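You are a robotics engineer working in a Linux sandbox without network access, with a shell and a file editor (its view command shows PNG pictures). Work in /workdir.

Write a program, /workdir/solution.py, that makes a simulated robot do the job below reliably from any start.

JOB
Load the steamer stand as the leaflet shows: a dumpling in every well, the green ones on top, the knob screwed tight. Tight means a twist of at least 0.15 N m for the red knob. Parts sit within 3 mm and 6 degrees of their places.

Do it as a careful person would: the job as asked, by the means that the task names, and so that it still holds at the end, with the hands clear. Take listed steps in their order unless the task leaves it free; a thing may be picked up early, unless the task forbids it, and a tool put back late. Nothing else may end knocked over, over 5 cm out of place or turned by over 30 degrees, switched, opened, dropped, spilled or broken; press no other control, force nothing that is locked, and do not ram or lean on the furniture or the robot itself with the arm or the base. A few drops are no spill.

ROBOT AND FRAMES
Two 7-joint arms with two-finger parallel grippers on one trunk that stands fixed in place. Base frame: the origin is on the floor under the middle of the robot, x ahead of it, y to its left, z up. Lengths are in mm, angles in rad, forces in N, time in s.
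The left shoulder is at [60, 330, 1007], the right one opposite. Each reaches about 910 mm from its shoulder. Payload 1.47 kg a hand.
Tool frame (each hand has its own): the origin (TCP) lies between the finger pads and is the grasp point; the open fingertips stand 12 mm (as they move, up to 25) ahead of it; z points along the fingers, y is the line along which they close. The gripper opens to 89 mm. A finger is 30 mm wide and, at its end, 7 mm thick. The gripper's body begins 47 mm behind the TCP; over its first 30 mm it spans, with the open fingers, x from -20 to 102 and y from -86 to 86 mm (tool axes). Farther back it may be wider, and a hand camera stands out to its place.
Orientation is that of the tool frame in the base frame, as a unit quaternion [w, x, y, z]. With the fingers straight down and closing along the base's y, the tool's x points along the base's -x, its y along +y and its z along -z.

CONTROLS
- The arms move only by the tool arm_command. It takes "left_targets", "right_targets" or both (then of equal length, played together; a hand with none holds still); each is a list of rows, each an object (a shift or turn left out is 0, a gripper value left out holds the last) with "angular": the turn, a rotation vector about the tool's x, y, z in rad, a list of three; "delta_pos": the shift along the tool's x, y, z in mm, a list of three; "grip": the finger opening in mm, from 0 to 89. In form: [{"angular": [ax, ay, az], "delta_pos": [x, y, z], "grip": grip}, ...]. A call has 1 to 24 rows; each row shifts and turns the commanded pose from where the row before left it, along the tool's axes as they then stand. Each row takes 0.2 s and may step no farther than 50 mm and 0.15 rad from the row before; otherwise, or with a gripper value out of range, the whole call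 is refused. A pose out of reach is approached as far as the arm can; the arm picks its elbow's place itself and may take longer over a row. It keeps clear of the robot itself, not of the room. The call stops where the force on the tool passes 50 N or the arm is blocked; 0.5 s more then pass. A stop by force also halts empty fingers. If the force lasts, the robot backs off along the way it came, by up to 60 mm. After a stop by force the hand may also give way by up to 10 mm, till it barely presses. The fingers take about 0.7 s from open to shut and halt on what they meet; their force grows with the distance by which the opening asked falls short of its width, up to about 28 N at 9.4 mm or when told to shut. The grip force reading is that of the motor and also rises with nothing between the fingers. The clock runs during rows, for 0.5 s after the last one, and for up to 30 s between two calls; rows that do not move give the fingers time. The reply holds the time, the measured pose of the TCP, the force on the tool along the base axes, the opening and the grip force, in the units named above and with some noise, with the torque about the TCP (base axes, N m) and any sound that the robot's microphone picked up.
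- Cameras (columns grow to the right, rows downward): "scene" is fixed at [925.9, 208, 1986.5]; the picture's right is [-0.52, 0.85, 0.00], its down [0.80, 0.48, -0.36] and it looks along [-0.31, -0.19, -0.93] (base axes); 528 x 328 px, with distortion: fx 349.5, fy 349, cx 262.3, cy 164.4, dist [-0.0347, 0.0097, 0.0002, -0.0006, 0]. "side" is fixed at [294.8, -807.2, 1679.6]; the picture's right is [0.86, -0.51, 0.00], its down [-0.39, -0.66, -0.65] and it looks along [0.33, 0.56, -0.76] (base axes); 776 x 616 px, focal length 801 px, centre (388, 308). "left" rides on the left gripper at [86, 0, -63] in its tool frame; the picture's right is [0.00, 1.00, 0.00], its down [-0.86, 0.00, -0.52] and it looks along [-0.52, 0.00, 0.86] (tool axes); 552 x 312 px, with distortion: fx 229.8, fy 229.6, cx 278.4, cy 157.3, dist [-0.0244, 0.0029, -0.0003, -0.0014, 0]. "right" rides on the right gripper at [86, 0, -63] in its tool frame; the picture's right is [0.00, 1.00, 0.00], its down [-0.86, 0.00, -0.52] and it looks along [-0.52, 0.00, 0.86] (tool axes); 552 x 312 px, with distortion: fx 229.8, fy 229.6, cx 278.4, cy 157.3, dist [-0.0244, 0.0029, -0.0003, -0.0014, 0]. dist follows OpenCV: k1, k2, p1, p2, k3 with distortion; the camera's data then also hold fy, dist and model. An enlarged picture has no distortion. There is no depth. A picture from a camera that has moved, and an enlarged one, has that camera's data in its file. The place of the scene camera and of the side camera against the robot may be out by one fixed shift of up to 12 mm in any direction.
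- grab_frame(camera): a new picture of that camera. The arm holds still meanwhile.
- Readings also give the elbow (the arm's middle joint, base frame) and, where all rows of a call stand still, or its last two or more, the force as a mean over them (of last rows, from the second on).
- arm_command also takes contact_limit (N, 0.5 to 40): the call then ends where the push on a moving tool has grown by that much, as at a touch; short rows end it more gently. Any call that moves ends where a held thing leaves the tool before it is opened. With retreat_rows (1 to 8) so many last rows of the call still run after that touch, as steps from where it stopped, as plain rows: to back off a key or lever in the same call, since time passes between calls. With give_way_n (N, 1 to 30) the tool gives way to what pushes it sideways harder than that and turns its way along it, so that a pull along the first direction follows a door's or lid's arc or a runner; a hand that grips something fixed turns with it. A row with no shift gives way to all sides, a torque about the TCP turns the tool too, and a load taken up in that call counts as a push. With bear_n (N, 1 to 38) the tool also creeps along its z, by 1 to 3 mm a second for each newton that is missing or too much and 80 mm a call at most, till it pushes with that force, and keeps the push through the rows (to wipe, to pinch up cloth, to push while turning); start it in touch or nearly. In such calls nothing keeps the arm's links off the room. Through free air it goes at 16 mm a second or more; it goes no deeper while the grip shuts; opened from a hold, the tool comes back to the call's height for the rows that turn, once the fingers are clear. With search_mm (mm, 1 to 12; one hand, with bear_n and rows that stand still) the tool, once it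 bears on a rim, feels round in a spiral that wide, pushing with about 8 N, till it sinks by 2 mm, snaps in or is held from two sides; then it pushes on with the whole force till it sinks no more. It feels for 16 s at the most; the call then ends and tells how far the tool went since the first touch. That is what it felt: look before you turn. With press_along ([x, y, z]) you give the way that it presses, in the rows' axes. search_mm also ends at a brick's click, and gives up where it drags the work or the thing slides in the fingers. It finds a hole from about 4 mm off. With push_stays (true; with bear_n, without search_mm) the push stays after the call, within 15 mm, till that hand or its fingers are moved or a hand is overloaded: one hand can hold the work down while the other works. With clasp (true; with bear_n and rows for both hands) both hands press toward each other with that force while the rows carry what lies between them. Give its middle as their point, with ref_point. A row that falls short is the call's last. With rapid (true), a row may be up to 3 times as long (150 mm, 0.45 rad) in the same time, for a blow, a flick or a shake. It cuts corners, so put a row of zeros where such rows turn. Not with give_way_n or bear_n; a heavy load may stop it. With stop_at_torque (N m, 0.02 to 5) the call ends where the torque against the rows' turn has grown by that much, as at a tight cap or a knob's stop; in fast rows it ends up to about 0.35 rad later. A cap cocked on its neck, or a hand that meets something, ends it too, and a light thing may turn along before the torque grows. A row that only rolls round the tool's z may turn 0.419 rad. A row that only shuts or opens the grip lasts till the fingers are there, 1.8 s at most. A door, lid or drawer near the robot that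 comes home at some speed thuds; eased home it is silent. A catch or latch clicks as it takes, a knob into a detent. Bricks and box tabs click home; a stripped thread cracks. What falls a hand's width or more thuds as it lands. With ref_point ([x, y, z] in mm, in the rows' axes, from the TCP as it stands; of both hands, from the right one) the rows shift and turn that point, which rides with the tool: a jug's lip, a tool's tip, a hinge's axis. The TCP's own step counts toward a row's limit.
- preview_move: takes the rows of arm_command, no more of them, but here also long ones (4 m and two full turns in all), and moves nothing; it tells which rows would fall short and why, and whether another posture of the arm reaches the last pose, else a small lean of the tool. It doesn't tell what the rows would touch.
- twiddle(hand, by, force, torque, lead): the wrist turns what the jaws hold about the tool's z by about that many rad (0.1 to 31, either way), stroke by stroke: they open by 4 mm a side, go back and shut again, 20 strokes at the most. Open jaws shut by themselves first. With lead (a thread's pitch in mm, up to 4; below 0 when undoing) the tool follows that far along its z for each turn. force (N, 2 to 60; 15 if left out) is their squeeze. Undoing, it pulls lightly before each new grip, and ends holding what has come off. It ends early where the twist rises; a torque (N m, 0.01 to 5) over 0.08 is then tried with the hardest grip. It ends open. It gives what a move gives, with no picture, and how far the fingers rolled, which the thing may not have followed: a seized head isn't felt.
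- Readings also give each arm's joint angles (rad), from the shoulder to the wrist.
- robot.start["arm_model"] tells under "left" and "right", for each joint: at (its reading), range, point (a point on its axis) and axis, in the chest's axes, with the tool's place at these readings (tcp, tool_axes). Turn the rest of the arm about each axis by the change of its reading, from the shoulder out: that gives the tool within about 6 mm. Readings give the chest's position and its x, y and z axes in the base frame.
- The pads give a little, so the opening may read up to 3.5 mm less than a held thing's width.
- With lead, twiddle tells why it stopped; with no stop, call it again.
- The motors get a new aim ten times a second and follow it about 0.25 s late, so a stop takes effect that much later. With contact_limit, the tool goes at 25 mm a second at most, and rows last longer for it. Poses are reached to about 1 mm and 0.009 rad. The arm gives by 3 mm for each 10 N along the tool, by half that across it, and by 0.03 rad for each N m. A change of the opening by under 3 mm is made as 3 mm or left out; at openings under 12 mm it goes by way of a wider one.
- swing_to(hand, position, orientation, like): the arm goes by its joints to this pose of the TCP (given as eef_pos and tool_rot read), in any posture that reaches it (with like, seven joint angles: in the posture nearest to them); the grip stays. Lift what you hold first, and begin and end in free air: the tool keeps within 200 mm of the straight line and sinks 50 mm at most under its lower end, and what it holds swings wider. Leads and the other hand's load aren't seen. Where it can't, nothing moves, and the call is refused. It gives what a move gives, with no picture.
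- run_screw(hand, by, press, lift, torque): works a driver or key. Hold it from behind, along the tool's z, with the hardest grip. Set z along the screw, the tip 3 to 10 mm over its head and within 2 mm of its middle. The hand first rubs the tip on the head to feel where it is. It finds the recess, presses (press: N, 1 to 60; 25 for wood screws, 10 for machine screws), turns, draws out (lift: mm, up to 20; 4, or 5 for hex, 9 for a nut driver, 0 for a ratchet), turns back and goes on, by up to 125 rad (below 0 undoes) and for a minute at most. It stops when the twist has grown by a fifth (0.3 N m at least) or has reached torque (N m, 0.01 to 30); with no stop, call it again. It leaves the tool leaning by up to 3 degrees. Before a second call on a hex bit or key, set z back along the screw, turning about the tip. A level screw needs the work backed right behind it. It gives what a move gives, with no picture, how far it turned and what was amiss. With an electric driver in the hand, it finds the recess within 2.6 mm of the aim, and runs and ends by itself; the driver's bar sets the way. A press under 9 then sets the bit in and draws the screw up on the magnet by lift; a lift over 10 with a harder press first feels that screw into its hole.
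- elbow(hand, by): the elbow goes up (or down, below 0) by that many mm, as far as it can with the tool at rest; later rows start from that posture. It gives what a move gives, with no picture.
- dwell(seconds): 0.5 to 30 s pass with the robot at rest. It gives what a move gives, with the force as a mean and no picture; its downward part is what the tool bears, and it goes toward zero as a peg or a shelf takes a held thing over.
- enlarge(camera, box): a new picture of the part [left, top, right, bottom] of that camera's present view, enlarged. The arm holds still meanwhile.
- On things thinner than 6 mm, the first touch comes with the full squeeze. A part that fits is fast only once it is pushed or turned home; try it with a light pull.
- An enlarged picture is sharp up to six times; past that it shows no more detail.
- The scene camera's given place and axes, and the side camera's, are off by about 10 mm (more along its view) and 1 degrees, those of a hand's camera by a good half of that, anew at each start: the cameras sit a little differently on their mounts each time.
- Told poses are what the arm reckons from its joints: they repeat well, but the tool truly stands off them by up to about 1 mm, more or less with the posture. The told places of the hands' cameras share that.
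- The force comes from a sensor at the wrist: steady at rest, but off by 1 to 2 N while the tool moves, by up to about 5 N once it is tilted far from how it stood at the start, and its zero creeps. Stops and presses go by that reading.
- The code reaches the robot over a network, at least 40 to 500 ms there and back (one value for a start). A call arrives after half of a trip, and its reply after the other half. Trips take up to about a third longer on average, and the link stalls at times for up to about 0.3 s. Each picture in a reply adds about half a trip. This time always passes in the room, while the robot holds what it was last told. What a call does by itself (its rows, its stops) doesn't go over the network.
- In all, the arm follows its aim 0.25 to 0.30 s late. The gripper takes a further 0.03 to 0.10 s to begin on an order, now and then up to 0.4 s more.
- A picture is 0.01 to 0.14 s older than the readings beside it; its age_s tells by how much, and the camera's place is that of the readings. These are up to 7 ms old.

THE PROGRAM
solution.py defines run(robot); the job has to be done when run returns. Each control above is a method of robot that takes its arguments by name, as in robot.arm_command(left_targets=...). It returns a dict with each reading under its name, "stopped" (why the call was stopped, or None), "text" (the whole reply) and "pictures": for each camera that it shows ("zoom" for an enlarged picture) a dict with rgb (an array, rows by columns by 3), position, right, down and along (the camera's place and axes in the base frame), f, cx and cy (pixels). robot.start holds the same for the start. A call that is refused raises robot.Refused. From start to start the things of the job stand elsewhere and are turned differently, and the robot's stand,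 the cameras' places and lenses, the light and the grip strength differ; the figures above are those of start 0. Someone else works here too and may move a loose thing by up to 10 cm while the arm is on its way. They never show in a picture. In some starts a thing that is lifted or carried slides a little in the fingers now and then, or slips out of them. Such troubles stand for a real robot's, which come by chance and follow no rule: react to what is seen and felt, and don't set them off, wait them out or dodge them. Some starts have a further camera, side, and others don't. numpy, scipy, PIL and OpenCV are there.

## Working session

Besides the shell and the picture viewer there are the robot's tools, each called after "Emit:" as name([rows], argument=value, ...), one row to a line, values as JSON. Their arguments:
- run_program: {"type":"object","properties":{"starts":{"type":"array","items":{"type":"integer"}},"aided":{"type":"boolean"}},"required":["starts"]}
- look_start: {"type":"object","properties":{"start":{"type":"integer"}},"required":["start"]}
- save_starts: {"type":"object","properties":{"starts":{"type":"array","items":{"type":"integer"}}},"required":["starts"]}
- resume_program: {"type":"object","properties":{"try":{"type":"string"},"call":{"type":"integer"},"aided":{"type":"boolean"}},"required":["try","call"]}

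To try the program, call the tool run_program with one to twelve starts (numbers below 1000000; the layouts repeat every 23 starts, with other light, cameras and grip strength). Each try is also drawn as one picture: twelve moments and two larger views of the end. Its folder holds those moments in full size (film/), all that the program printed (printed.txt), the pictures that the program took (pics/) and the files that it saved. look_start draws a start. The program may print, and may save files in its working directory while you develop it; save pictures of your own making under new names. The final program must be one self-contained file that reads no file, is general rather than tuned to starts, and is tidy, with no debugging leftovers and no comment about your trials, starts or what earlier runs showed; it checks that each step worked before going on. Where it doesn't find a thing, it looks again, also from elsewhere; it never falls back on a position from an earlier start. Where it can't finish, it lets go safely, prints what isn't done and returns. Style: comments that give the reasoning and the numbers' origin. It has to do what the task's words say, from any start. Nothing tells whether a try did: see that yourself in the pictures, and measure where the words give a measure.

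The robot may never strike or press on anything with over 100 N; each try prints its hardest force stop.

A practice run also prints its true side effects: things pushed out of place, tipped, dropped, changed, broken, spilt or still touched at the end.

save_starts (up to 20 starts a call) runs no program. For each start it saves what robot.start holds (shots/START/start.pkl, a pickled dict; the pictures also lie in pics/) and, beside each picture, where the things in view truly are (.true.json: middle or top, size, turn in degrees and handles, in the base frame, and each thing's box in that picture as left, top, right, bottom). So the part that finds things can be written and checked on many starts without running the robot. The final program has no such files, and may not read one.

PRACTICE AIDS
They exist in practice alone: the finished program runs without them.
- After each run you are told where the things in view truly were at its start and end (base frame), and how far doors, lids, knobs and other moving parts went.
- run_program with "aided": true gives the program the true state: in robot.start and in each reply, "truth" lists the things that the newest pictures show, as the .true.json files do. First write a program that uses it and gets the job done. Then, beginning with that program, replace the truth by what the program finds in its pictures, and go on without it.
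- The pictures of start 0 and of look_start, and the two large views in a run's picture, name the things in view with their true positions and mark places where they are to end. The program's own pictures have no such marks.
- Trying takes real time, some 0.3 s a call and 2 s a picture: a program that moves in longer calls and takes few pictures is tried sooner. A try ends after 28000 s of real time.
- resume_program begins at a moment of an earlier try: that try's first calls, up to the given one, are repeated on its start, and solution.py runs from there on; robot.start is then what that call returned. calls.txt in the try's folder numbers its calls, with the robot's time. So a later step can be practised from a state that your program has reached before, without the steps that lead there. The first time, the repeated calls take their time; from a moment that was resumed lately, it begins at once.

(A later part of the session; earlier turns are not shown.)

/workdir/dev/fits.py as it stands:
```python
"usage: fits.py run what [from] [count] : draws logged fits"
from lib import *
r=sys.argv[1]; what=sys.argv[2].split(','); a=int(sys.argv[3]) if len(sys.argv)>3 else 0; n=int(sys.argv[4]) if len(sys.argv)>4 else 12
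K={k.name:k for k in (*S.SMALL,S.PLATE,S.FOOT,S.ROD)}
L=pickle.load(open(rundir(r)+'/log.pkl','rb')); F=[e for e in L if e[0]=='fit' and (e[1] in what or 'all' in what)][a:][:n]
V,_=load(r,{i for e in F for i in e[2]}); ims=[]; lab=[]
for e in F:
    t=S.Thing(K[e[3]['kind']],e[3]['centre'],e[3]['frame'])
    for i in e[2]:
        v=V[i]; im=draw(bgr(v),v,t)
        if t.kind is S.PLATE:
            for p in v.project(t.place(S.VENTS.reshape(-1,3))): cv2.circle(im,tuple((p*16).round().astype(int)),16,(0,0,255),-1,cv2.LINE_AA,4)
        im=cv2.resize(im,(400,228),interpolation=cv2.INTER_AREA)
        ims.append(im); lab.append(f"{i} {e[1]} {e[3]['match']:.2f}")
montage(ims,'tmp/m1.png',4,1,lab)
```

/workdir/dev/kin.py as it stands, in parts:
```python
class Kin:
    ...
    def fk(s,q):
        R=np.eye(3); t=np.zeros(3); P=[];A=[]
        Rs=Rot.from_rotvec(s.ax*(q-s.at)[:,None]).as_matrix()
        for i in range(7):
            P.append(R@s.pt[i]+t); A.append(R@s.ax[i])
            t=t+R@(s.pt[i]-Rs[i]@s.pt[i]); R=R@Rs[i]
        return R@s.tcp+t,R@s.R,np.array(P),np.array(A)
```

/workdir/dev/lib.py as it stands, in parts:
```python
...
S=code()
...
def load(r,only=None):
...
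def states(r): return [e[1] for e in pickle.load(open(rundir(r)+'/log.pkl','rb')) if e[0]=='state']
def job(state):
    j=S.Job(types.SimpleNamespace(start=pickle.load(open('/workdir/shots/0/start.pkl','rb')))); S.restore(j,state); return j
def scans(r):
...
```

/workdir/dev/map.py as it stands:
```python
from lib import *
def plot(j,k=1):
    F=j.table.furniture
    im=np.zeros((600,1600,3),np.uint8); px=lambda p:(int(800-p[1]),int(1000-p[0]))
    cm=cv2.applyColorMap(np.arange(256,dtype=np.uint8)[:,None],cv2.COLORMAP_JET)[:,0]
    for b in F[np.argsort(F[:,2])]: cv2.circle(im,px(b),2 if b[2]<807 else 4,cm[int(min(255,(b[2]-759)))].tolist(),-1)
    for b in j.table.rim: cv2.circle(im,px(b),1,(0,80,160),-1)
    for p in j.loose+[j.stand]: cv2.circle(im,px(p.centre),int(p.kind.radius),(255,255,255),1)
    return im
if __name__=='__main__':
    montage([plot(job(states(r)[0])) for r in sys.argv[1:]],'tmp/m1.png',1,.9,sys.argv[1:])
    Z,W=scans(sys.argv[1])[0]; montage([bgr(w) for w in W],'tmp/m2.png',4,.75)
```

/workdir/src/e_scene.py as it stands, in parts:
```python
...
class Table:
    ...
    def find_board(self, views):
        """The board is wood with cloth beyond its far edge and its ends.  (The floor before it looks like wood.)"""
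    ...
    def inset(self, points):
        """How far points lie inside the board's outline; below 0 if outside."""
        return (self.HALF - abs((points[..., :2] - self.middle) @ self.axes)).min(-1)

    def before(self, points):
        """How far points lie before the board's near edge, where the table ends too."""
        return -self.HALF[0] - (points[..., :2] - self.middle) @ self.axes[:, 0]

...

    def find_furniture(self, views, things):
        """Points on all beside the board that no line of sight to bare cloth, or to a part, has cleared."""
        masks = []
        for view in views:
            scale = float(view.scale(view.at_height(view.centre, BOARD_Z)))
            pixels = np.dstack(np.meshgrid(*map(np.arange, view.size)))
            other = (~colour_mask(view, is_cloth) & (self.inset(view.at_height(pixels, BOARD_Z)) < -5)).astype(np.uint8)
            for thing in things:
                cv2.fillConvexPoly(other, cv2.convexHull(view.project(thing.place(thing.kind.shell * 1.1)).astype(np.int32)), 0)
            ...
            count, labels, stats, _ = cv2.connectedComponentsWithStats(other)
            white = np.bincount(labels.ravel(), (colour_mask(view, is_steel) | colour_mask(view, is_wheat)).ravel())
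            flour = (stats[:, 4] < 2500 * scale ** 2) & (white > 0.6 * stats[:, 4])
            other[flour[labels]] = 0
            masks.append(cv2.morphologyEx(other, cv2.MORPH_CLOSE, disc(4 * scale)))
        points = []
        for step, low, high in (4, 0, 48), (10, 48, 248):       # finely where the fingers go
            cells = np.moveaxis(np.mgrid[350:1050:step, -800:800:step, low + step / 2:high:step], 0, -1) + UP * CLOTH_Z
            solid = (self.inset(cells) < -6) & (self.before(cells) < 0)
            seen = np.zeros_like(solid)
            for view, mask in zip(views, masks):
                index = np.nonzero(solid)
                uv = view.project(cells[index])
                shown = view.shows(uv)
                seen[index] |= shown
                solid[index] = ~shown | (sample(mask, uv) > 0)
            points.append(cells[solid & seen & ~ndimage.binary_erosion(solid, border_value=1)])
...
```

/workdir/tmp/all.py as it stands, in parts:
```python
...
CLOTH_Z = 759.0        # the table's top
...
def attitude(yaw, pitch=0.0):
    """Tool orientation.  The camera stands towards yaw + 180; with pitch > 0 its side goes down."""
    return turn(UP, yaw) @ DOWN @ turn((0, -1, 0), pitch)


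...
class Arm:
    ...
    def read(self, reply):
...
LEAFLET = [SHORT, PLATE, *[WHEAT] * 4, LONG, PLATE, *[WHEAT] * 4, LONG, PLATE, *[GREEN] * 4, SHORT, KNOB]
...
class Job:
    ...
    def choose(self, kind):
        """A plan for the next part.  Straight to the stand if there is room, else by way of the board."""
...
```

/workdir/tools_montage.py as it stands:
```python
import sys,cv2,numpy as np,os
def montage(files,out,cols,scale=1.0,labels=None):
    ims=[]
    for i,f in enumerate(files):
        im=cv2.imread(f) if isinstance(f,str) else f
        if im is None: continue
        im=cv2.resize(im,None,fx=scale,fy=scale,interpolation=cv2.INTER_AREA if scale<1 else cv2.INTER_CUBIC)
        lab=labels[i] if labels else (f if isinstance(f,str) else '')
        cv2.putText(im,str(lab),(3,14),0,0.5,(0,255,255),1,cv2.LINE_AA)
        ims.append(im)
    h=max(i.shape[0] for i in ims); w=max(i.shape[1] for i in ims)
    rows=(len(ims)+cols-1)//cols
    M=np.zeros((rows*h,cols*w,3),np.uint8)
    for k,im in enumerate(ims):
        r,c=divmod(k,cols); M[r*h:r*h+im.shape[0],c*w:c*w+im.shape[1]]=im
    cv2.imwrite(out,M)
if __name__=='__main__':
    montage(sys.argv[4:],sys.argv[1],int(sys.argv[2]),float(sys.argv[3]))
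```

View /workdir/tmp/m1.png

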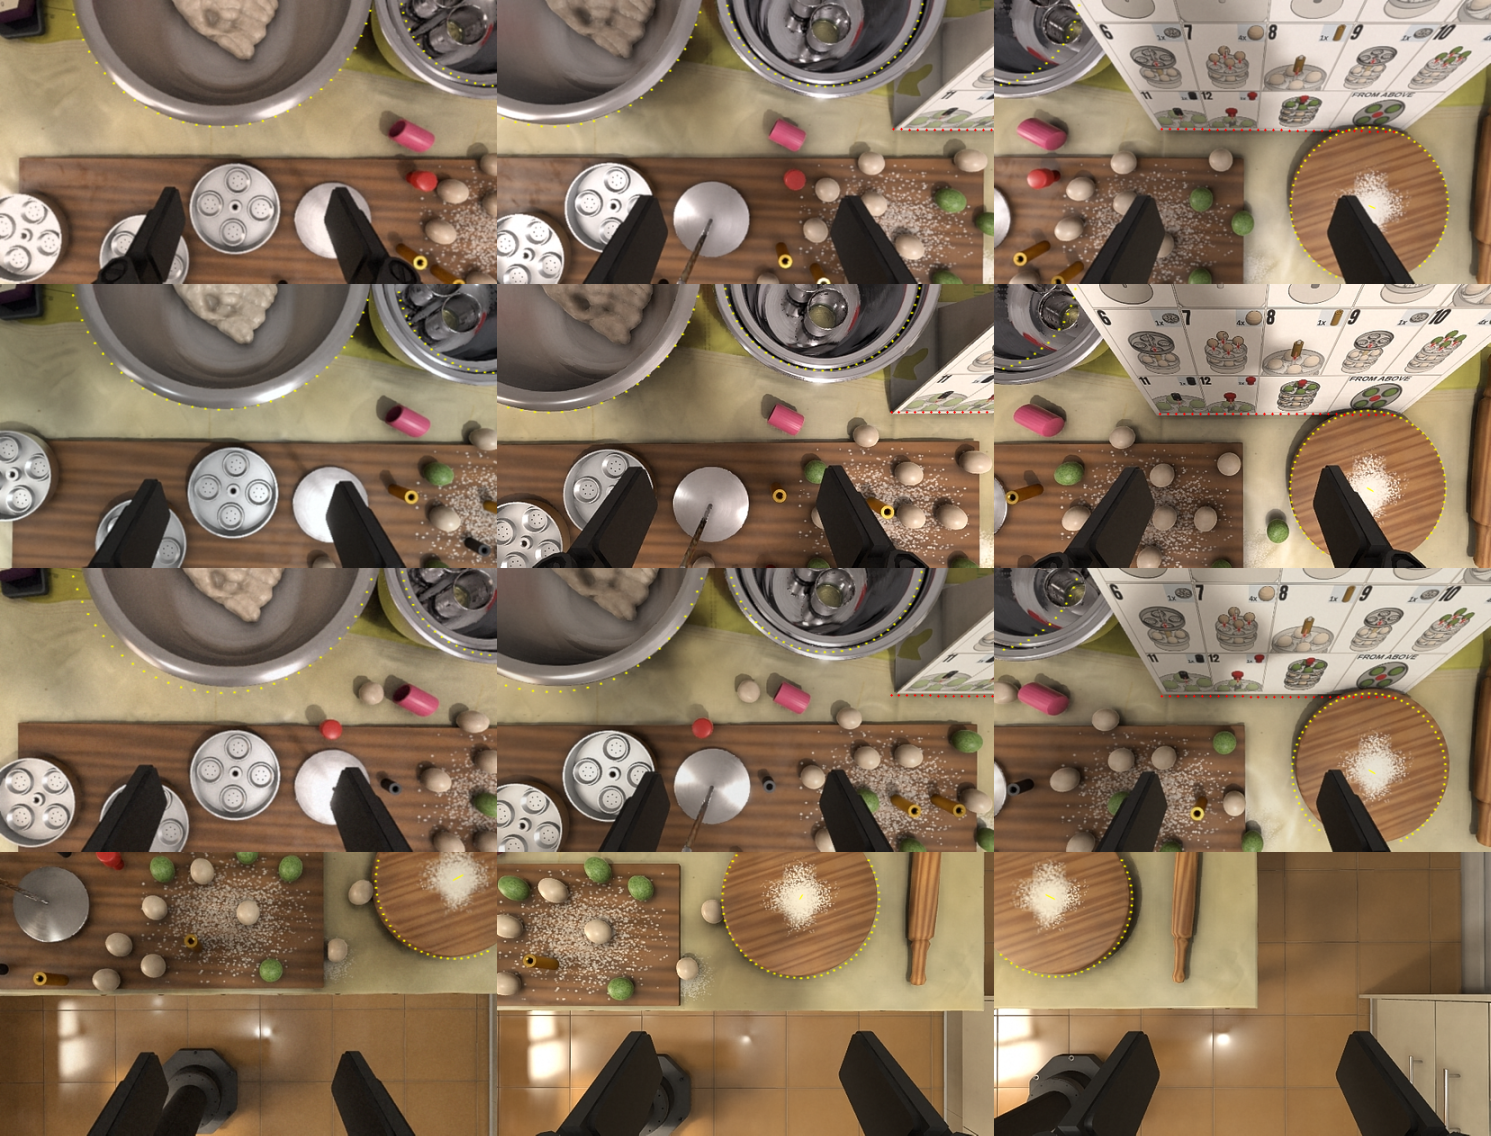

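```bash
cd /workdir && python3 - <<'E'
s=open('src/e_scene.py').read()
s=s.replace('''    def find_furniture(self, views, things):''','''    def ceiling(self, points):
        """Views from above say little of heights, so these are bounded by what was measured of the furniture:
        the cup and the rolling board are low, the bowls behind them 115 mm high, the leaflet leans back by 30 degrees."""
        across, along = np.moveaxis((points[..., :2] - self.middle) @ self.axes, -1, 0)
        beyond = across - self.HALF[0] - 36
        return CLOTH_Z + np.maximum(np.where((beyond > 0) & (along > -330), 125, 48), 1.75 * beyond)

    def find_furniture(self, views, things):''')
s=s.replace("solid = (self.inset(cells) < -6) & (self.before(cells) < 0)","solid = (self.inset(cells) < -6) & (self.before(cells) < 0) & (cells[..., 2] < self.ceiling(cells))")
open('src/e_scene.py','w').write(s)
E
cat > dev/map2.py <<'E'
from map import *
import time
ims=[]
for r in sys.argv[1:]:
    Z,W=scans(r)[0]; j=job(states(r)[0]); t=time.time(); j.table.find_board(Z+W); j.table.find_furniture(Z+W,[j.stand,*j.loose]); print(len(j.table.furniture),time.time()-t); ims.append(plot(j))
montage(ims,'tmp/m2.png',1,.8,sys.argv[1:])
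E
python3 dev/map2.py 020_start0 021_start1; python3 dev/fits.py 021_start1 look 0 16; cat runs/021_start1/printed.txt | tail -32; cat dev/kin.py
```

```text
14788 4.579497814178467
15559 3.1509006023406982
calib left [ 3.16 -0.18  2.2 ] [ 0.11  0.33 -0.71] 126 129 [ 86.27  -0.4  -63.23]
calib right [-3.13  4.68  1.27] [-0.45 -0.36  0.11] 144 148 [ 85.73   0.   -63.31]
survey [578.12  89.74 775.  ] [('wheat dumpling', [0.95, 0.95, 0.94, 0.92, 0.91, 0.91, 0.91, 0.9]), ('green dumpling', [0.95, 0.93, 0.93, 0.85]), ('short spacer', [0.98, 0.83]), ('long spacer', [0.96, 0.92]), ('knob', [0.99]), ('plate', [66.0, 64.0, 87.0])]
parked [ 0.79 -0.7  -0.92  2.18 -0.54  1.45 -0.96] [ -26. -476. 1252.] [0.2 0.3 0.1] 98.0 None
elbow [-0.04 -0.38 -0.32  2.22 -0.12  1.29 -1.35] [  -3. -344. 1298.] [ 0.5 -0.4 -0.4] 109.2 clock: 109.2
swing [-0.42 -0.36  0.    2.22  0.    1.28 -1.46] [  10. -308. 1300.] [ 0.   0.1 -0.2] 110.7 clock: 110.7
[ 691. -170.  774.] 345 72 4.5 j3 0.73 -> [0.49 0.63] [0.4 0.  0.2] 1.2
[ 691. -170.  774.] 285 72 3.3 j3 0.48 -> [0.98 0.34] [ 0.5 -0.3  0.6] 1.3
[ 691. -170.  774.] 315 62 0.6 j3 0.464 -> [0.57 0.23] [-0.3 -0.1  0.2] 1.3
[ 535. -429.  773.] 270 72 4.0 j3 0.044 -> [0.33 0.04] [0.8 0.5 0.7] 0.0
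[ 535. -429.  773.] 270 72 -1.0 j3 0.044 -> [0.33 0.04] [0.8 0.5 0.7] 0.0
[ 535. -429.  773.] 270 72 -1.0 j3 0.044 -> [0.33 0.04] [0.8 0.5 0.7] 0.0
[633. -86. 784.] 330 72 4.8 j3 0.258 -> [0.45 0.26] [ 0.7 -0.3  0.4] 0.0
[633. -86. 784.] 270 62 1.7 j3 0.178 -> [1.07 0.18] [-0.4 -0.6  0.8] 0.0
T no free way for the hand
real 170
class Kin:
    def __init__(s,m,chest=(0,0,1007)):
        s.at=np.array(m['at']); s.rng=np.array(m['range']); s.pt=np.array(m['point'],float)+chest; s.ax=np.array(m['axis'],float)
        s.ax/=np.linalg.norm(s.ax,axis=1)[:,None]
        s.tcp=np.array(m['tcp'],float)+chest; s.R=np.array(m['tool_axes'],float).T
    def fk(s,q):
        R=np.eye(3); t=np.zeros(3); P=[];A=[]
        Rs=Rot.from_rotvec(s.ax*(q-s.at)[:,None]).as_matrix()
        for i in range(7):
            P.append(R@s.pt[i]+t); A.append(R@s.ax[i])
            t=t+R@(s.pt[i]-Rs[i]@s.pt[i]); R=R@Rs[i]
        return R@s.tcp+t,R@s.R,np.array(P),np.array(A)
```

View /workdir/tmp/m2.png

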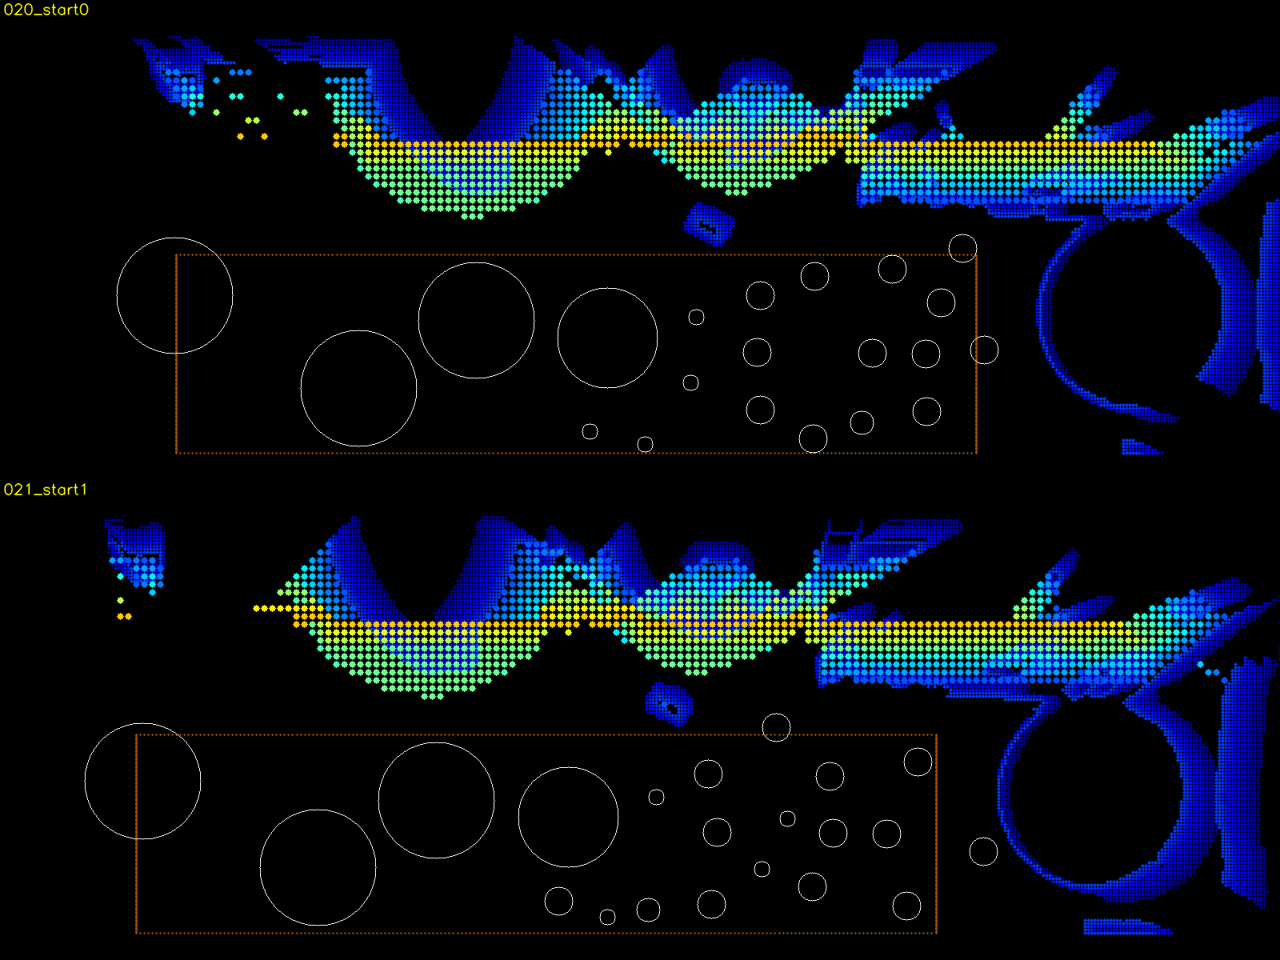

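View /workdir/tmp/m1.png

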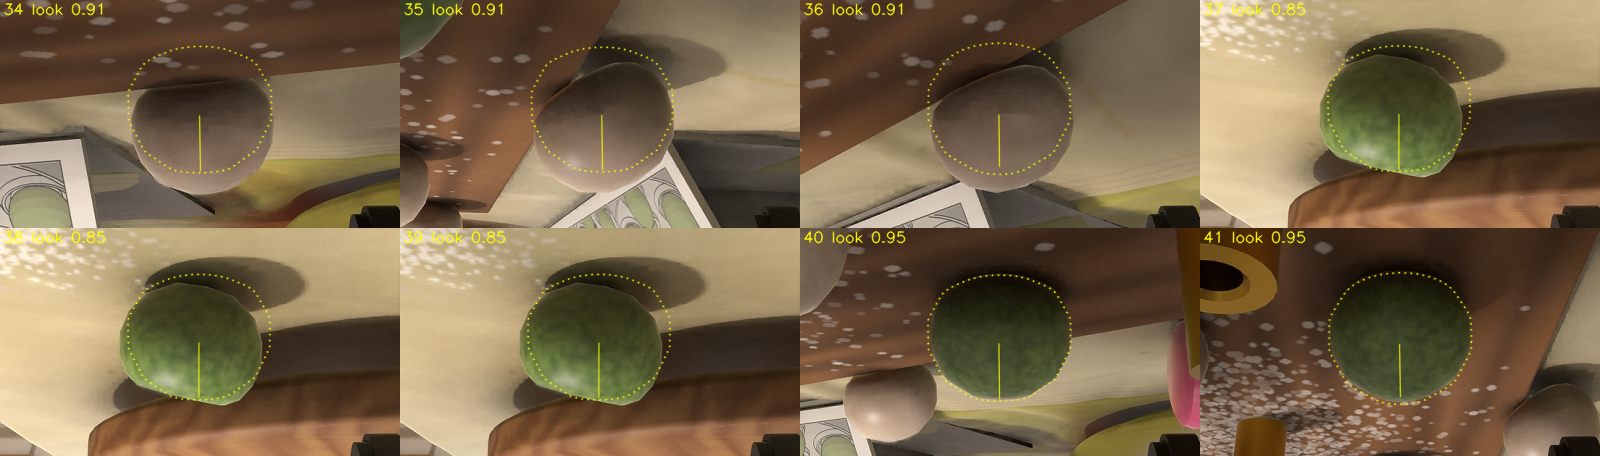

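```bash
cd /workdir && cut -c1-210 runs/020_start6/printed.txt | head -150
```

```text
calib left [ 12.56  -2.95 -15.28] [ 0.28 -0.04  0.16] 147 155 [ 83.27   0.03 -57.96]
calib right [-0.2  -0.96  6.19] [ 0.26 -0.06  0.2 ] 134 136 [ 86.01   0.06 -63.38]
survey [628.59  39.65 775.  ] [('wheat dumpling', [0.99, 0.97, 0.94, 0.94, 0.93, 0.92, 0.92, 0.91]), ('green dumpling', [0.94, 0.9, 0.88, 0.87]), ('short spacer', [0.98, 0.82]), ('long spacer', [0.95, 0.92]), (
1 short spacer left [515. 123. 780.] tilt 0 pitch 40 [ 5.  0. 25.] final mark -2.1 clock 78.2 plan 4.6
  hover [-1.94  0.49 -0.04] 1.0 
  grip 18.7 27.8 err [ 0.22  0.76 -0.83]
  rim [-0.87  1.08 -0.  ] 1.0 <[ -0.28   0.73 -78.  ] 0 -90.0>
  rod [ 0.05 -0.17  0.  ] 0.73 [627.77  40.56 923.  ]
  held [ 2.35 -0.02 23.47] moved [-0.92 -0.02 -0.63] turn [-0.11  1.11  0.09] 0.94 18.5 <[  4.38  15.24 155.64] 0 -90.0>
  enter [0. 0.] True [  0.11  -0.28 -10.9 ] [ 0.9 -4.   1.3]
  down [-0.09  0.12 -0.7 ] [ 0.3 -1.8  0.3]
  seated [-0.31  0.15 -0.77] 0.9 tilt 0.0 yaw 45.0 <[ -0.54  -0.29 -61.77] 0 -90.0>
2 plate left [650. 204. 777.] tilt 0 pitch 0 [  0.  -72.   24.6] final mark -0.1 clock 178.5 plan 0.1
  hover [0.27 0.02 0.58] 24 <[0.53 0.36 1.06] 0 -50.0>
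   !! left stopped in row 13 (left hand): the force on the tool changed by as much as was asked; the commanded pose now l [] [595.2 159.1 798. ] [-0.6  0.3  1.3]
  grip 6.4 28.0 err [-0.07 -0.17  0.33]
  rim [ 0.65  1.35 -0.03] 1.0 <[  0.42   0.91 -78.03] 0 -90.0>
  rod [ 0.2  -0.34  0.  ] 0.74 [628.62  41.57 923.  ]
  held [ -0.26 -69.32  28.78] moved [-0.31  2.62  6.61] turn [-5.6  -0.07  0.  ] 24 5.9 <[0.8  0.1  0.32] 7 -90.0>
   !! left stopped in row 10 (left hand): the force on the tool changed by as much as was asked; the commanded pose now l [] [556.8  40.9 962.9] [-0.5 -0.4 -1.5]
   !! left stopped in row 6 (left hand): the force on the tool changed by as much as was asked; the commanded pose now li [] [556.6  40.9 962.7] [-0.3 -0.2 -1. ]
  enter [0. 0.] False [ 0.17 -0.2  -4.37] [-0.3 -0.2 -1. ]
   !! left stopped in row 10 (left hand): the force on the tool changed by as much as was asked; the commanded pose now l [] [558.   40.9 964. ] [-1.6  0.5 -0.4]
   !! left stopped in row 6 (left hand): the force on the tool changed by as much as was asked; the commanded pose now li [] [557.8  41.  963.8] [-1.9 -0.3 -0.5]
  enter [1.8 0. ] False [ 1.37 -0.1  -3.27] [-1.9 -0.3 -0.5]
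   !! left stopped in row 11 (left hand): the force on the tool changed by as much as was asked; the commanded pose now l [] [557.1  42.1 963.5] [-1.2 -0.3 -0.3]
   !! left stopped in row 7 (left hand): the force on the tool changed by as much as was asked; the commanded pose now li [] [556.7  42.7 961.4] [-0.7 -0.6 -1.3]
  held [  0.1  -69.6   28.26] moved [ 0.35 -0.28 -0.52] turn [ 0.32 -0.79  0.09] 24 5.9 <[0.29 0.33 0.28] 1 -90.0>
  enter [0.  1.8] True [  0.57   1.6  -10.37] [-1.6 -1.5 -1.4]
   !! left stopped in row 4 (left hand): the force on the tool changed by as much as was asked; the commanded pose now li [] [556.9  42.4 951.2] [-1.1 -1.2  0.2]
  down [-0.53 -0.6   1.03] [-0.3 -0.7 -1.5]
  seated [-0.15  0.75  0.31] 18 tilt 0.2 yaw 44.8 <[0.47 0.32 0.81] 0 -90.0>
3 wheat dumpling left [524. -54. 784.] tilt 0 pitch -10 [-5.   0.  24.5] final mark -1.5 clock 258.3 plan 6.9
  hover [-0.75 -1.08 -0.01] 0.79 <[ 0.83 -0.22  0.49] 0 119.0>
  grip 34.3 2.6 err [ 0.05 -0.2  -0.35]
  held [-5.52 -0.16 20.79] moved [-1.15 -0.16  1.14] turn [ 1.12 -0.03  0.2 ] 0.74 34.3 <[ 0.6   1.02 -1.04] 1 119.0>
  well [658.88  72.53 807.01] [-0.11 -0.07] 18
  lowered [-1.18 -0.05 -0.04] [-0.3 -0.7 -0.4]
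  placed [-0.81 -0.66 -0.02] 0.83 <[ 0.07 -0.13  0.49] 0 118.0>
4 wheat dumpling left [ 616. -133.  783.] tilt 0 pitch -10 [-5.   0.  24.5] final mark -2.1 clock 293.5 plan 8.0
  hover [-1.34  2.12 -0.  ] 0.89 <[0.64 0.64 0.5 ] 0 167.0>
  grip 34.3 2.9 err [-0.18 -0.05 -0.65]
  held [-3.88 -0.11 19.84] moved [ 0.09 -0.11  0.43] turn [ 0.55 -0.69  0.09] 0.62 34.1 <[-0.32  0.6  -1.11] 0 -178.0>
  well [598.25  73.53 807.1 ] [0.06 0.68] 12
  lowered [-0.64 -0.29 -0.61] [-0.5 -1.   0. ]
  placed [-0.5   0.22  0.  ] 0.95 <[0.75 0.75 0.6 ] 1 -178.0>
5 wheat dumpling right [ 681. -152.  783.] tilt 0 pitch -10 [-5.   0.  24.5] final mark -2.0 clock 115.7 plan 6.5
  hover [-0.87  0.55 -0.01] 0.84 <[ 0.18 -0.43  0.49] 0 73.0>
  grip 34.3 3.3 err [1.04 0.3  2.06]
  held [-6.04 -0.1  21.13] moved [-0.31 -0.1  -0.71] turn [ 0.27 -0.18  0.05] 0.59 34.1 <[-0.07 -1.54  0.33] 2 90.0>
  well [598.5   11.27 807.04] [ 0.56 -0.77] 6
  lowered [1.02 0.49 1.4 ] [-0.5  0.5 -0.3]
  placed [ 0.24  0.15 -0.01] 0.95 <[-0.27 -0.58  0.53] 0 90.0>
6 wheat dumpling right [ 528. -201.  784.] tilt 0 pitch -10 [-5.   0.  24.5] final mark -2.2 clock 376.1 plan 7.4
  hover [-1.15 -0.92  0.01] 0.9 <[ 0.02 -0.76  0.51] 0 119.0>
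  grip 34.3 2.7 err [ 0.85  1.01 -0.06]
  held [-5.3  -0.07 19.78] moved [-0.38 -0.07 -0.05] turn [ 0.75 -0.04  0.13] 0.62 34.3 <[0.24 0.05 0.31] 0 149.0>
  well [657.78  12.04 807.06] [-0.97  0.25] 0.7550184330035464
  lowered [0.33 1.25 1.54] [-0.9 -0.1 -0.4]
  placed [ 0.55  0.22 -0.  ] 0.92 <[ 0.33 -0.74  0.55] 0 148.0>
7 long spacer right [579. -79. 788.] tilt 0 pitch -28 [ 0.  0. 25.] final mark -1.4 clock 411.1 plan 4.6
  hover [-0.91  0.58  0.05] 0.99 <[ 0.54 -0.35  0.05] 0 113.0>
  grip 19.6 28.0 err [-0.07  0.62  0.27]
   !! right stopped in row 8 (right hand): the held thing left the tool; the commanded pose is now the measured one [] [568.  -83.8 884.7] [-0.3  0.6  0. ]
Step 7: stopped in row 8 (right hand): the held thing left the tool; the commanded pose is now the measured one.
survey [628.94  42.33 775.  ] [('wheat dumpling', [0.92, 0.94, 0.93, 0.94]), ('green dumpling', [0.9, 0.88, 0.94, 0.87]), ('short spacer', [0.82]), ('long spacer', [0.94, 0.92]), ('knob', [0.98]), ('plate', [66
7 long spacer right [ 544. -136.  788.] tilt 0 pitch -28 [ 0.  0. 25.] final mark -1.3 clock 510.7 plan 1.7
  hover [-1.21 -0.57  0.04] 0.99 <[ 0.25 -0.15  0.04] 0 43.0>
  grip 18.5 27.8 err [-0.62  0.19  0.78]
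   !! right stopped in row 7 (right hand): the held thing left the tool; the commanded pose is now the measured one [] [ 531.6 -138.6  884.6] [0.1 0.3 0.2]
Step 7: stopped in row 7 (right hand): the held thing left the tool; the commanded pose is now the measured one.
survey [628.98  42.42 775.  ] [('wheat dumpling', [0.94, 0.93, 0.94, 0.92]), ('green dumpling', [0.94, 0.9, 0.88, 0.87]), ('short spacer', [0.82]), ('long spacer', [0.94, 0.63]), ('knob', [0.98]), ('plate', [66
  inspect long spacer [578.62 -78.33 788.08] tilt 0 0 match 0.98 0.84 <[ 0.62 -0.33  0.08] 0 88.0>
7 long spacer right [579. -78. 788.] tilt 0 pitch -28 [ 0.  0. 25.] final mark -1.3 clock 636.4 plan 25.5
  hover [-0.43  0.12  0.05] 0.99 <[ 0.19 -0.21  0.13] 0 88.0>
  grip 19.1 28.0 err [-1.02 -0.12  0.1 ]
  rim [ 0.73 -0.6   0.08] 0.84 <[1.56 0.57 0.58] 0 -90.0>
  rod [-0.44 -1.19  0.  ] 0.8 [629.13  41.38 923.  ]
  held [-0.41 -0.24 27.95] moved [ 0.76 -0.24 -1.11] turn [-0.75  0.51 -0.4 ] 0.99 19.1 <[ 0.59 -1.    1.32] 1 89.0>
  enter [0. 0.] True [ -0.44  -0.16 -11.16] [-0.4  0.2 -0.5]
  down [0.16 0.54 1.64] [-0.2  0.3 -0.3]
  seated [0.17 0.48 1.1 ] 0.85 tilt 0.1 yaw 44.8 <[ 0.3  -0.14  0.6 ] 0 93.0>
8 plate left [566. 353. 778.] tilt 0 pitch 0 [ 0.  72.  24.6] final mark -0.1 clock 576.2 plan 0.0
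  hover [-0.44  0.22 -0.  ] 24 <[-0.36  0.73  0.64] 0 -70.0>
  grip 6.4 27.9 err [-1.71 -1.74  0.88]
  rim [-0.47  0.71  0.17] 1.0 <[0.51 0.83 0.67] 0 -90.0>
  rod [ 0.39 -0.56 -0.  ] 0.73 [628.9   42.27 923.  ]
  held [ 0.16 68.51 29.39] moved [-1.98 -2.33  7.01] turn [ 6.23  0.01 -0.02] 24 5.9 <[-0.12  0.88  0.38] 6 -92.0>
  held [-0.11 68.45 29.13] moved [-0.27 -0.06 -0.27] turn [-0.33  0.03  0.  ] 24 5.9 <[ 0.33  0.37 -0.11] 1 -90.0>
  enter [0. 0.] True [ -0.32  -0.93 -10.04] [-0.9  1.4 -0.6]
   !! left stopped in row 4 (left hand): the force on the tool changed by as much as was asked; the commanded pose now li [] [626.3 113.3 950.4] [-0.1  0.7  0. ]
   !! left stopped in row 5 (left hand): the force on the tool changed by as much as was asked; the commanded pose now li [] [626.5 112.5 944.3] [-0.2  0.4 -2.4]
  down [-0.62 -0.73  2.56] [-0.3 -1.2 -1.9]
  seated [-1.2  -0.44  0.45] 21 tilt 0.1 yaw 44.6 <[-0.3   0.83  0.45] 0 -90.0>
9 wheat dumpling right [ 659. -226.  783.] tilt 0 pitch 0 [-5.   0.  24.5] final mark -1.4 clock 692.6 plan 3.3
  hover [-0.99 -0.15  0.  ] 0.76 <[ 0.07 -0.63  0.5 ] 0 72.0>
  grip 34.3 1.9 err [ 1.2  -0.21  0.84]
  held [-5.86 -0.06 17.95] moved [-0.17 -0.06 -0.85] turn [ 0.92 -0.89 -0.  ] 0.76 34.3 <[-0.28 -0.9   0.45] 0 72.0>
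  well [597.87  10.92 854.82] [ 0.77 -0.7 ] 18
  lowered [ 0.75 -0.73 -0.36] [ 0.1  0.1 -0.2]
  placed [ 1.01  0.61 -0.01] 0.86 <[0.88 0.54 2.3 ] 0 71.0>
10 wheat dumpling right [ 588. -286.  784.] tilt 0 pitch 0 [-5.   0.  24.5] final mark -1.8 clock 782.9 plan 4.5
  hover [-0.12  0.41  0.01] 0.91 <[ 0.16 -0.59  0.51] 0 -86.0>
  grip 34.1 2.0 err [1.23 0.06 0.33]
  held [-5.4  -0.02 18.33] moved [-0.67 -0.02  0.03] turn [-0.37  0.6   0.  ] 0.67 34.1 <[ 0.83 -0.54  0.8 ] 0 -55.0>
  well [658.04  10.03 854.02] [ 0.13 -1.2 ] 12
  lowered [ 1.47 -0.16  0.55] [ 0.2  0.  -0.3]
  placed [ 1.09  0.1  -0.01] 0.97 <[0.12 0.13 1.51] 0 -55.0>
     poses 0.72 [(np.float64(0.73), 24, -179, np.float64(766.3)), (np.float64(0.71), 14, -78, np.float64(767.8)), (np.float64(0.72), 19, 1, np.float64(767.2)), (np.float64(0.73), 17, 10, np.float64(767.5))]
  inspect wheat dumpling [ 724.79 -223.36  783.51] tilt 0 0 match 0.72 1.0 <[ 0.79 -1.36  0.51] 0 55.0>
11 wheat dumpling right [ 725. -223.  784.] tilt 0 pitch 20 [ 5.   0.  24.5] final mark -3.4 clock 833.9 plan 21.2
  hover [ 0.52 -0.45 -0.  ] 0.72 <[ 1.31 -1.81  0.51] 0 55.0>
  grip 34.1 2.6 err [ 1.29 -0.39  0.2 ]
  held [ 4.13 -0.07 19.43] moved [-0.53 -0.07 -0.58] turn [ 0.58 -1.2  -0.21] 0.75 34.1 <[ 1.28 -1.81  0.93] 0 55.0>
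  well [599.06  69.83 852.51] [ 1.56 -2.61] 12
  lowered [-0.25  0.47  0.22] [1.3 0.5 1.5]
  placed [ 0.18 -0.16 -0.  ] 0.74 <[ 1.24 -1.32  0.01] 0 55.0>
     poses 0.71 [(np.float64(0.77), 77, 139, np.float64(761.5)), (np.float64(0.8), 169, -130, np.float64(764.5)), (np.float64(0.8), 168, -126, np.float64(764.2)), (np.float64(0.8), 168, -131, np.float64(764.4))
  inspect wheat dumpling [ 729.   -383.95  779.02] tilt 168 -126 match 0.8 0.99 <[-0.   -1.95 -3.98] 0 -3.0>
12 wheat dumpling right [ 729. -384.  779.] tilt 168 pitch 120 [-7.   0.  19.5] ('aside', array([525., -70., 788.]), 90) mark -7.7 clock 890.7 plan 18.3
  hover [ 0.32 -0.09  0.01] 0.79 <[ 0.31 -2.04 -3.97] 0 -3.0>
  grip 33.7 2.7 err [0.03 0.03 0.7 ]
   !! right stopped in row 7 (right hand): the held thing left the tool; the commanded pose is now the measured one [] [ 705.4 -307.4  824. ] [ 2.9 -0.1  2.1]
Step 12: stopped in row 7 (right hand): the held thing left the tool; the commanded pose is now the measured one.
survey [628.14  41.56 775.  ] [('wheat dumpling', [0.95]), ('green dumpling', [0.88, 0.9, 0.94, 0.87]), ('short spacer', [0.82]), ('long spacer', [0.63]), ('knob', [0.98]), ('plate', [78.0])]
     poses 0.43 [(np.float64(0.75), 19, 173, np.float64(762.4)), (np.float64(0.73), 174, -63, np.float64(761.1)), (np.float64(0.77), 9, -1, np.float64(764.3)), (np.float64(0.76), 171, -112, np.float64(761.0))]
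  inspect wheat dumpling [ 712.11 -345.55  783.49] tilt 0 0 match 0.43 1.0 <[-2.89  2.45  0.49] 0 4.0>
Step 12: a wheat dumpling is not where it was.
   !! right None ['right hand out of reach, approached as far as the arm can: row 5 (row 5: joint 1 at its end (1 is at the shoulder); short by 6.0 mm and 0.0 rad)'] [ 581.    98.9 1015.9] [ 0.5  0.7 -0.3]
Traceback (most recent call last):
  File "solution.py", line 1601, in work
    self.attempt(kind)
    ~~~~~~~~~~~~^^^^^^
  File "solution.py", line 1573, in attempt
    plan = self.choose(kind)
  File "solution.py", line 1353, in choose
    thing = things[i] = self.inspect(thing)
                        ~~~~~~~~~~~~^^^^^^^
  File "solution.py", line 1292, in inspect
    raise Lost(f"a {thing.kind.name} is not where it was")
<run_path>.Lost: a wheat dumpling is not where it was

During handling of the above exception, another exception occurred:

Traceback (most recent call last):
  File "solution.py", line 1632, in run
    Job(robot).work()
    ~~~~~~~~~~~~~~~^^
  File "solution.py", line 1604, in work
    self.recover(trouble)
```

```bash
cd /workdir && head -5 dev/kin.py >/dev/null; cat > dev/k2.py <<'E'
from lib import *
from scipy.spatial.transform import Rotation as Rot
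exec(open('/workdir/dev/kin.py').read())
from scipy.optimize import least_squares
st=pickle.load(open('shots/0/start.pkl','rb'))
for name,side in('left',1),('right',-1):
    K=Kin(st['arm_model'][name]); print(K.rng.T)
    for p,yaw in((500,side*600,1030),180),((500,side*560,1030),180),((400,side*480,1030),side*120):
        R=S.attitude(yaw)
        def res(q):
            t,Q,_,_=K.fk(q); return np.r_[(t-p)/100,Rot.from_matrix(Q.T@R).as_rotvec(),q[2]]
        print(name,p,least_squares(res,[-.4,0,0,2,0,1.2,-.4]).x.round(2))
E
python3 dev/k2.py
cat > dev/prof.py <<'E'
from lib import *
import cProfile,pstats,time
r=sys.argv[1]; st=states(r); Z,W=scans(r)[0]
j=job(st[0]); j.table.find_board(Z+W); j.table.find_furniture(Z+W,[j.stand,*j.loose]); T=j.table
pr=cProfile.Profile()
for i in map(int,sys.argv[2:]):
    j=job(st[i]); j.table=T
    for t in j.loose: t.sure=True
    t0=time.time(); pr.enable(); p=j.choose(S.LEAFLET[len(j.load)]); pr.disable(); print(i,p.thing.kind.name,p.hold.pitch,p.mark,time.time()-t0)
pstats.Stats(pr).sort_stats('tottime').print_stats(8)
E
python3 dev/prof.py 020_start6 0 2 3 6 12 | cut -c1-150
```

```text
[[-3.05 -2.02 -3.05 -0.05 -3.05 -1.66 -3.05]
 [ 3.05  2.06  3.05  3.16  3.05  3.11  3.05]]
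left (500, 600, 1030) [-0.55  0.13 -0.    1.71 -0.    1.31 -0.55]
left (500, 560, 1030) [-0.48  0.06  0.    1.79 -0.    1.29 -0.48]
left (400, 480, 1030) [-0.42 -0.36 -0.    2.22 -0.    1.28 -1.46]
[[-3.05 -2.02 -3.05 -0.05 -3.05 -1.66 -3.05]
 [ 3.05  2.06  3.05  3.16  3.05  3.11  3.05]]
right (500, -600, 1030) [-0.55  0.13  0.    1.71 -0.    1.31 -0.55]
right (500, -560, 1030) [-0.48  0.06  0.    1.79 -0.    1.29 -0.48]
right (400, -480, 1030) [-0.42 -0.36  0.    2.22 -0.    1.28 -1.46]
0 short spacer 40 -2.071518241308538 5.176671028137207
2 wheat dumpling -10 -1.4590909706355182 6.641991376876831
3 wheat dumpling -10 -2.10906178537941 5.136796474456787
6 long spacer -28 -1.3486773903558664 2.921323776245117
12 wheat dumpling 0 -1.91238534508362 1.7535901069641113
         807201 function calls in 21.630 seconds

   Ordered by: internal time
   List reduced from 145 to 8 due to restriction <8>

   ncalls  tottime  percall  cumtime  percall filename:lineno(function)
    78486   12.682    0.000   12.682    0.000 {method 'reduce' of 'numpy.ufunc' objects}
     2365    6.762    0.003   20.921    0.009 /workdir/tmp/all.py:976(clearance)
     4318    0.542    0.000    0.542    0.000 {method 'at' of 'numpy.ufunc' objects}
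     2365    0.187    0.000    0.610    0.000 /workdir/tmp/all.py:810(inset)
      893    0.114    0.000   21.369    0.024 /workdir/tmp/all.py:1010(rate)
     4318    0.104    0.000    0.104    0.000 {method 'nonzero' of 'numpy.ndarray' objects}
     5044    0.068    0.000    0.169    0.000 /workdir/tmp/all.py:155(wrist)
```

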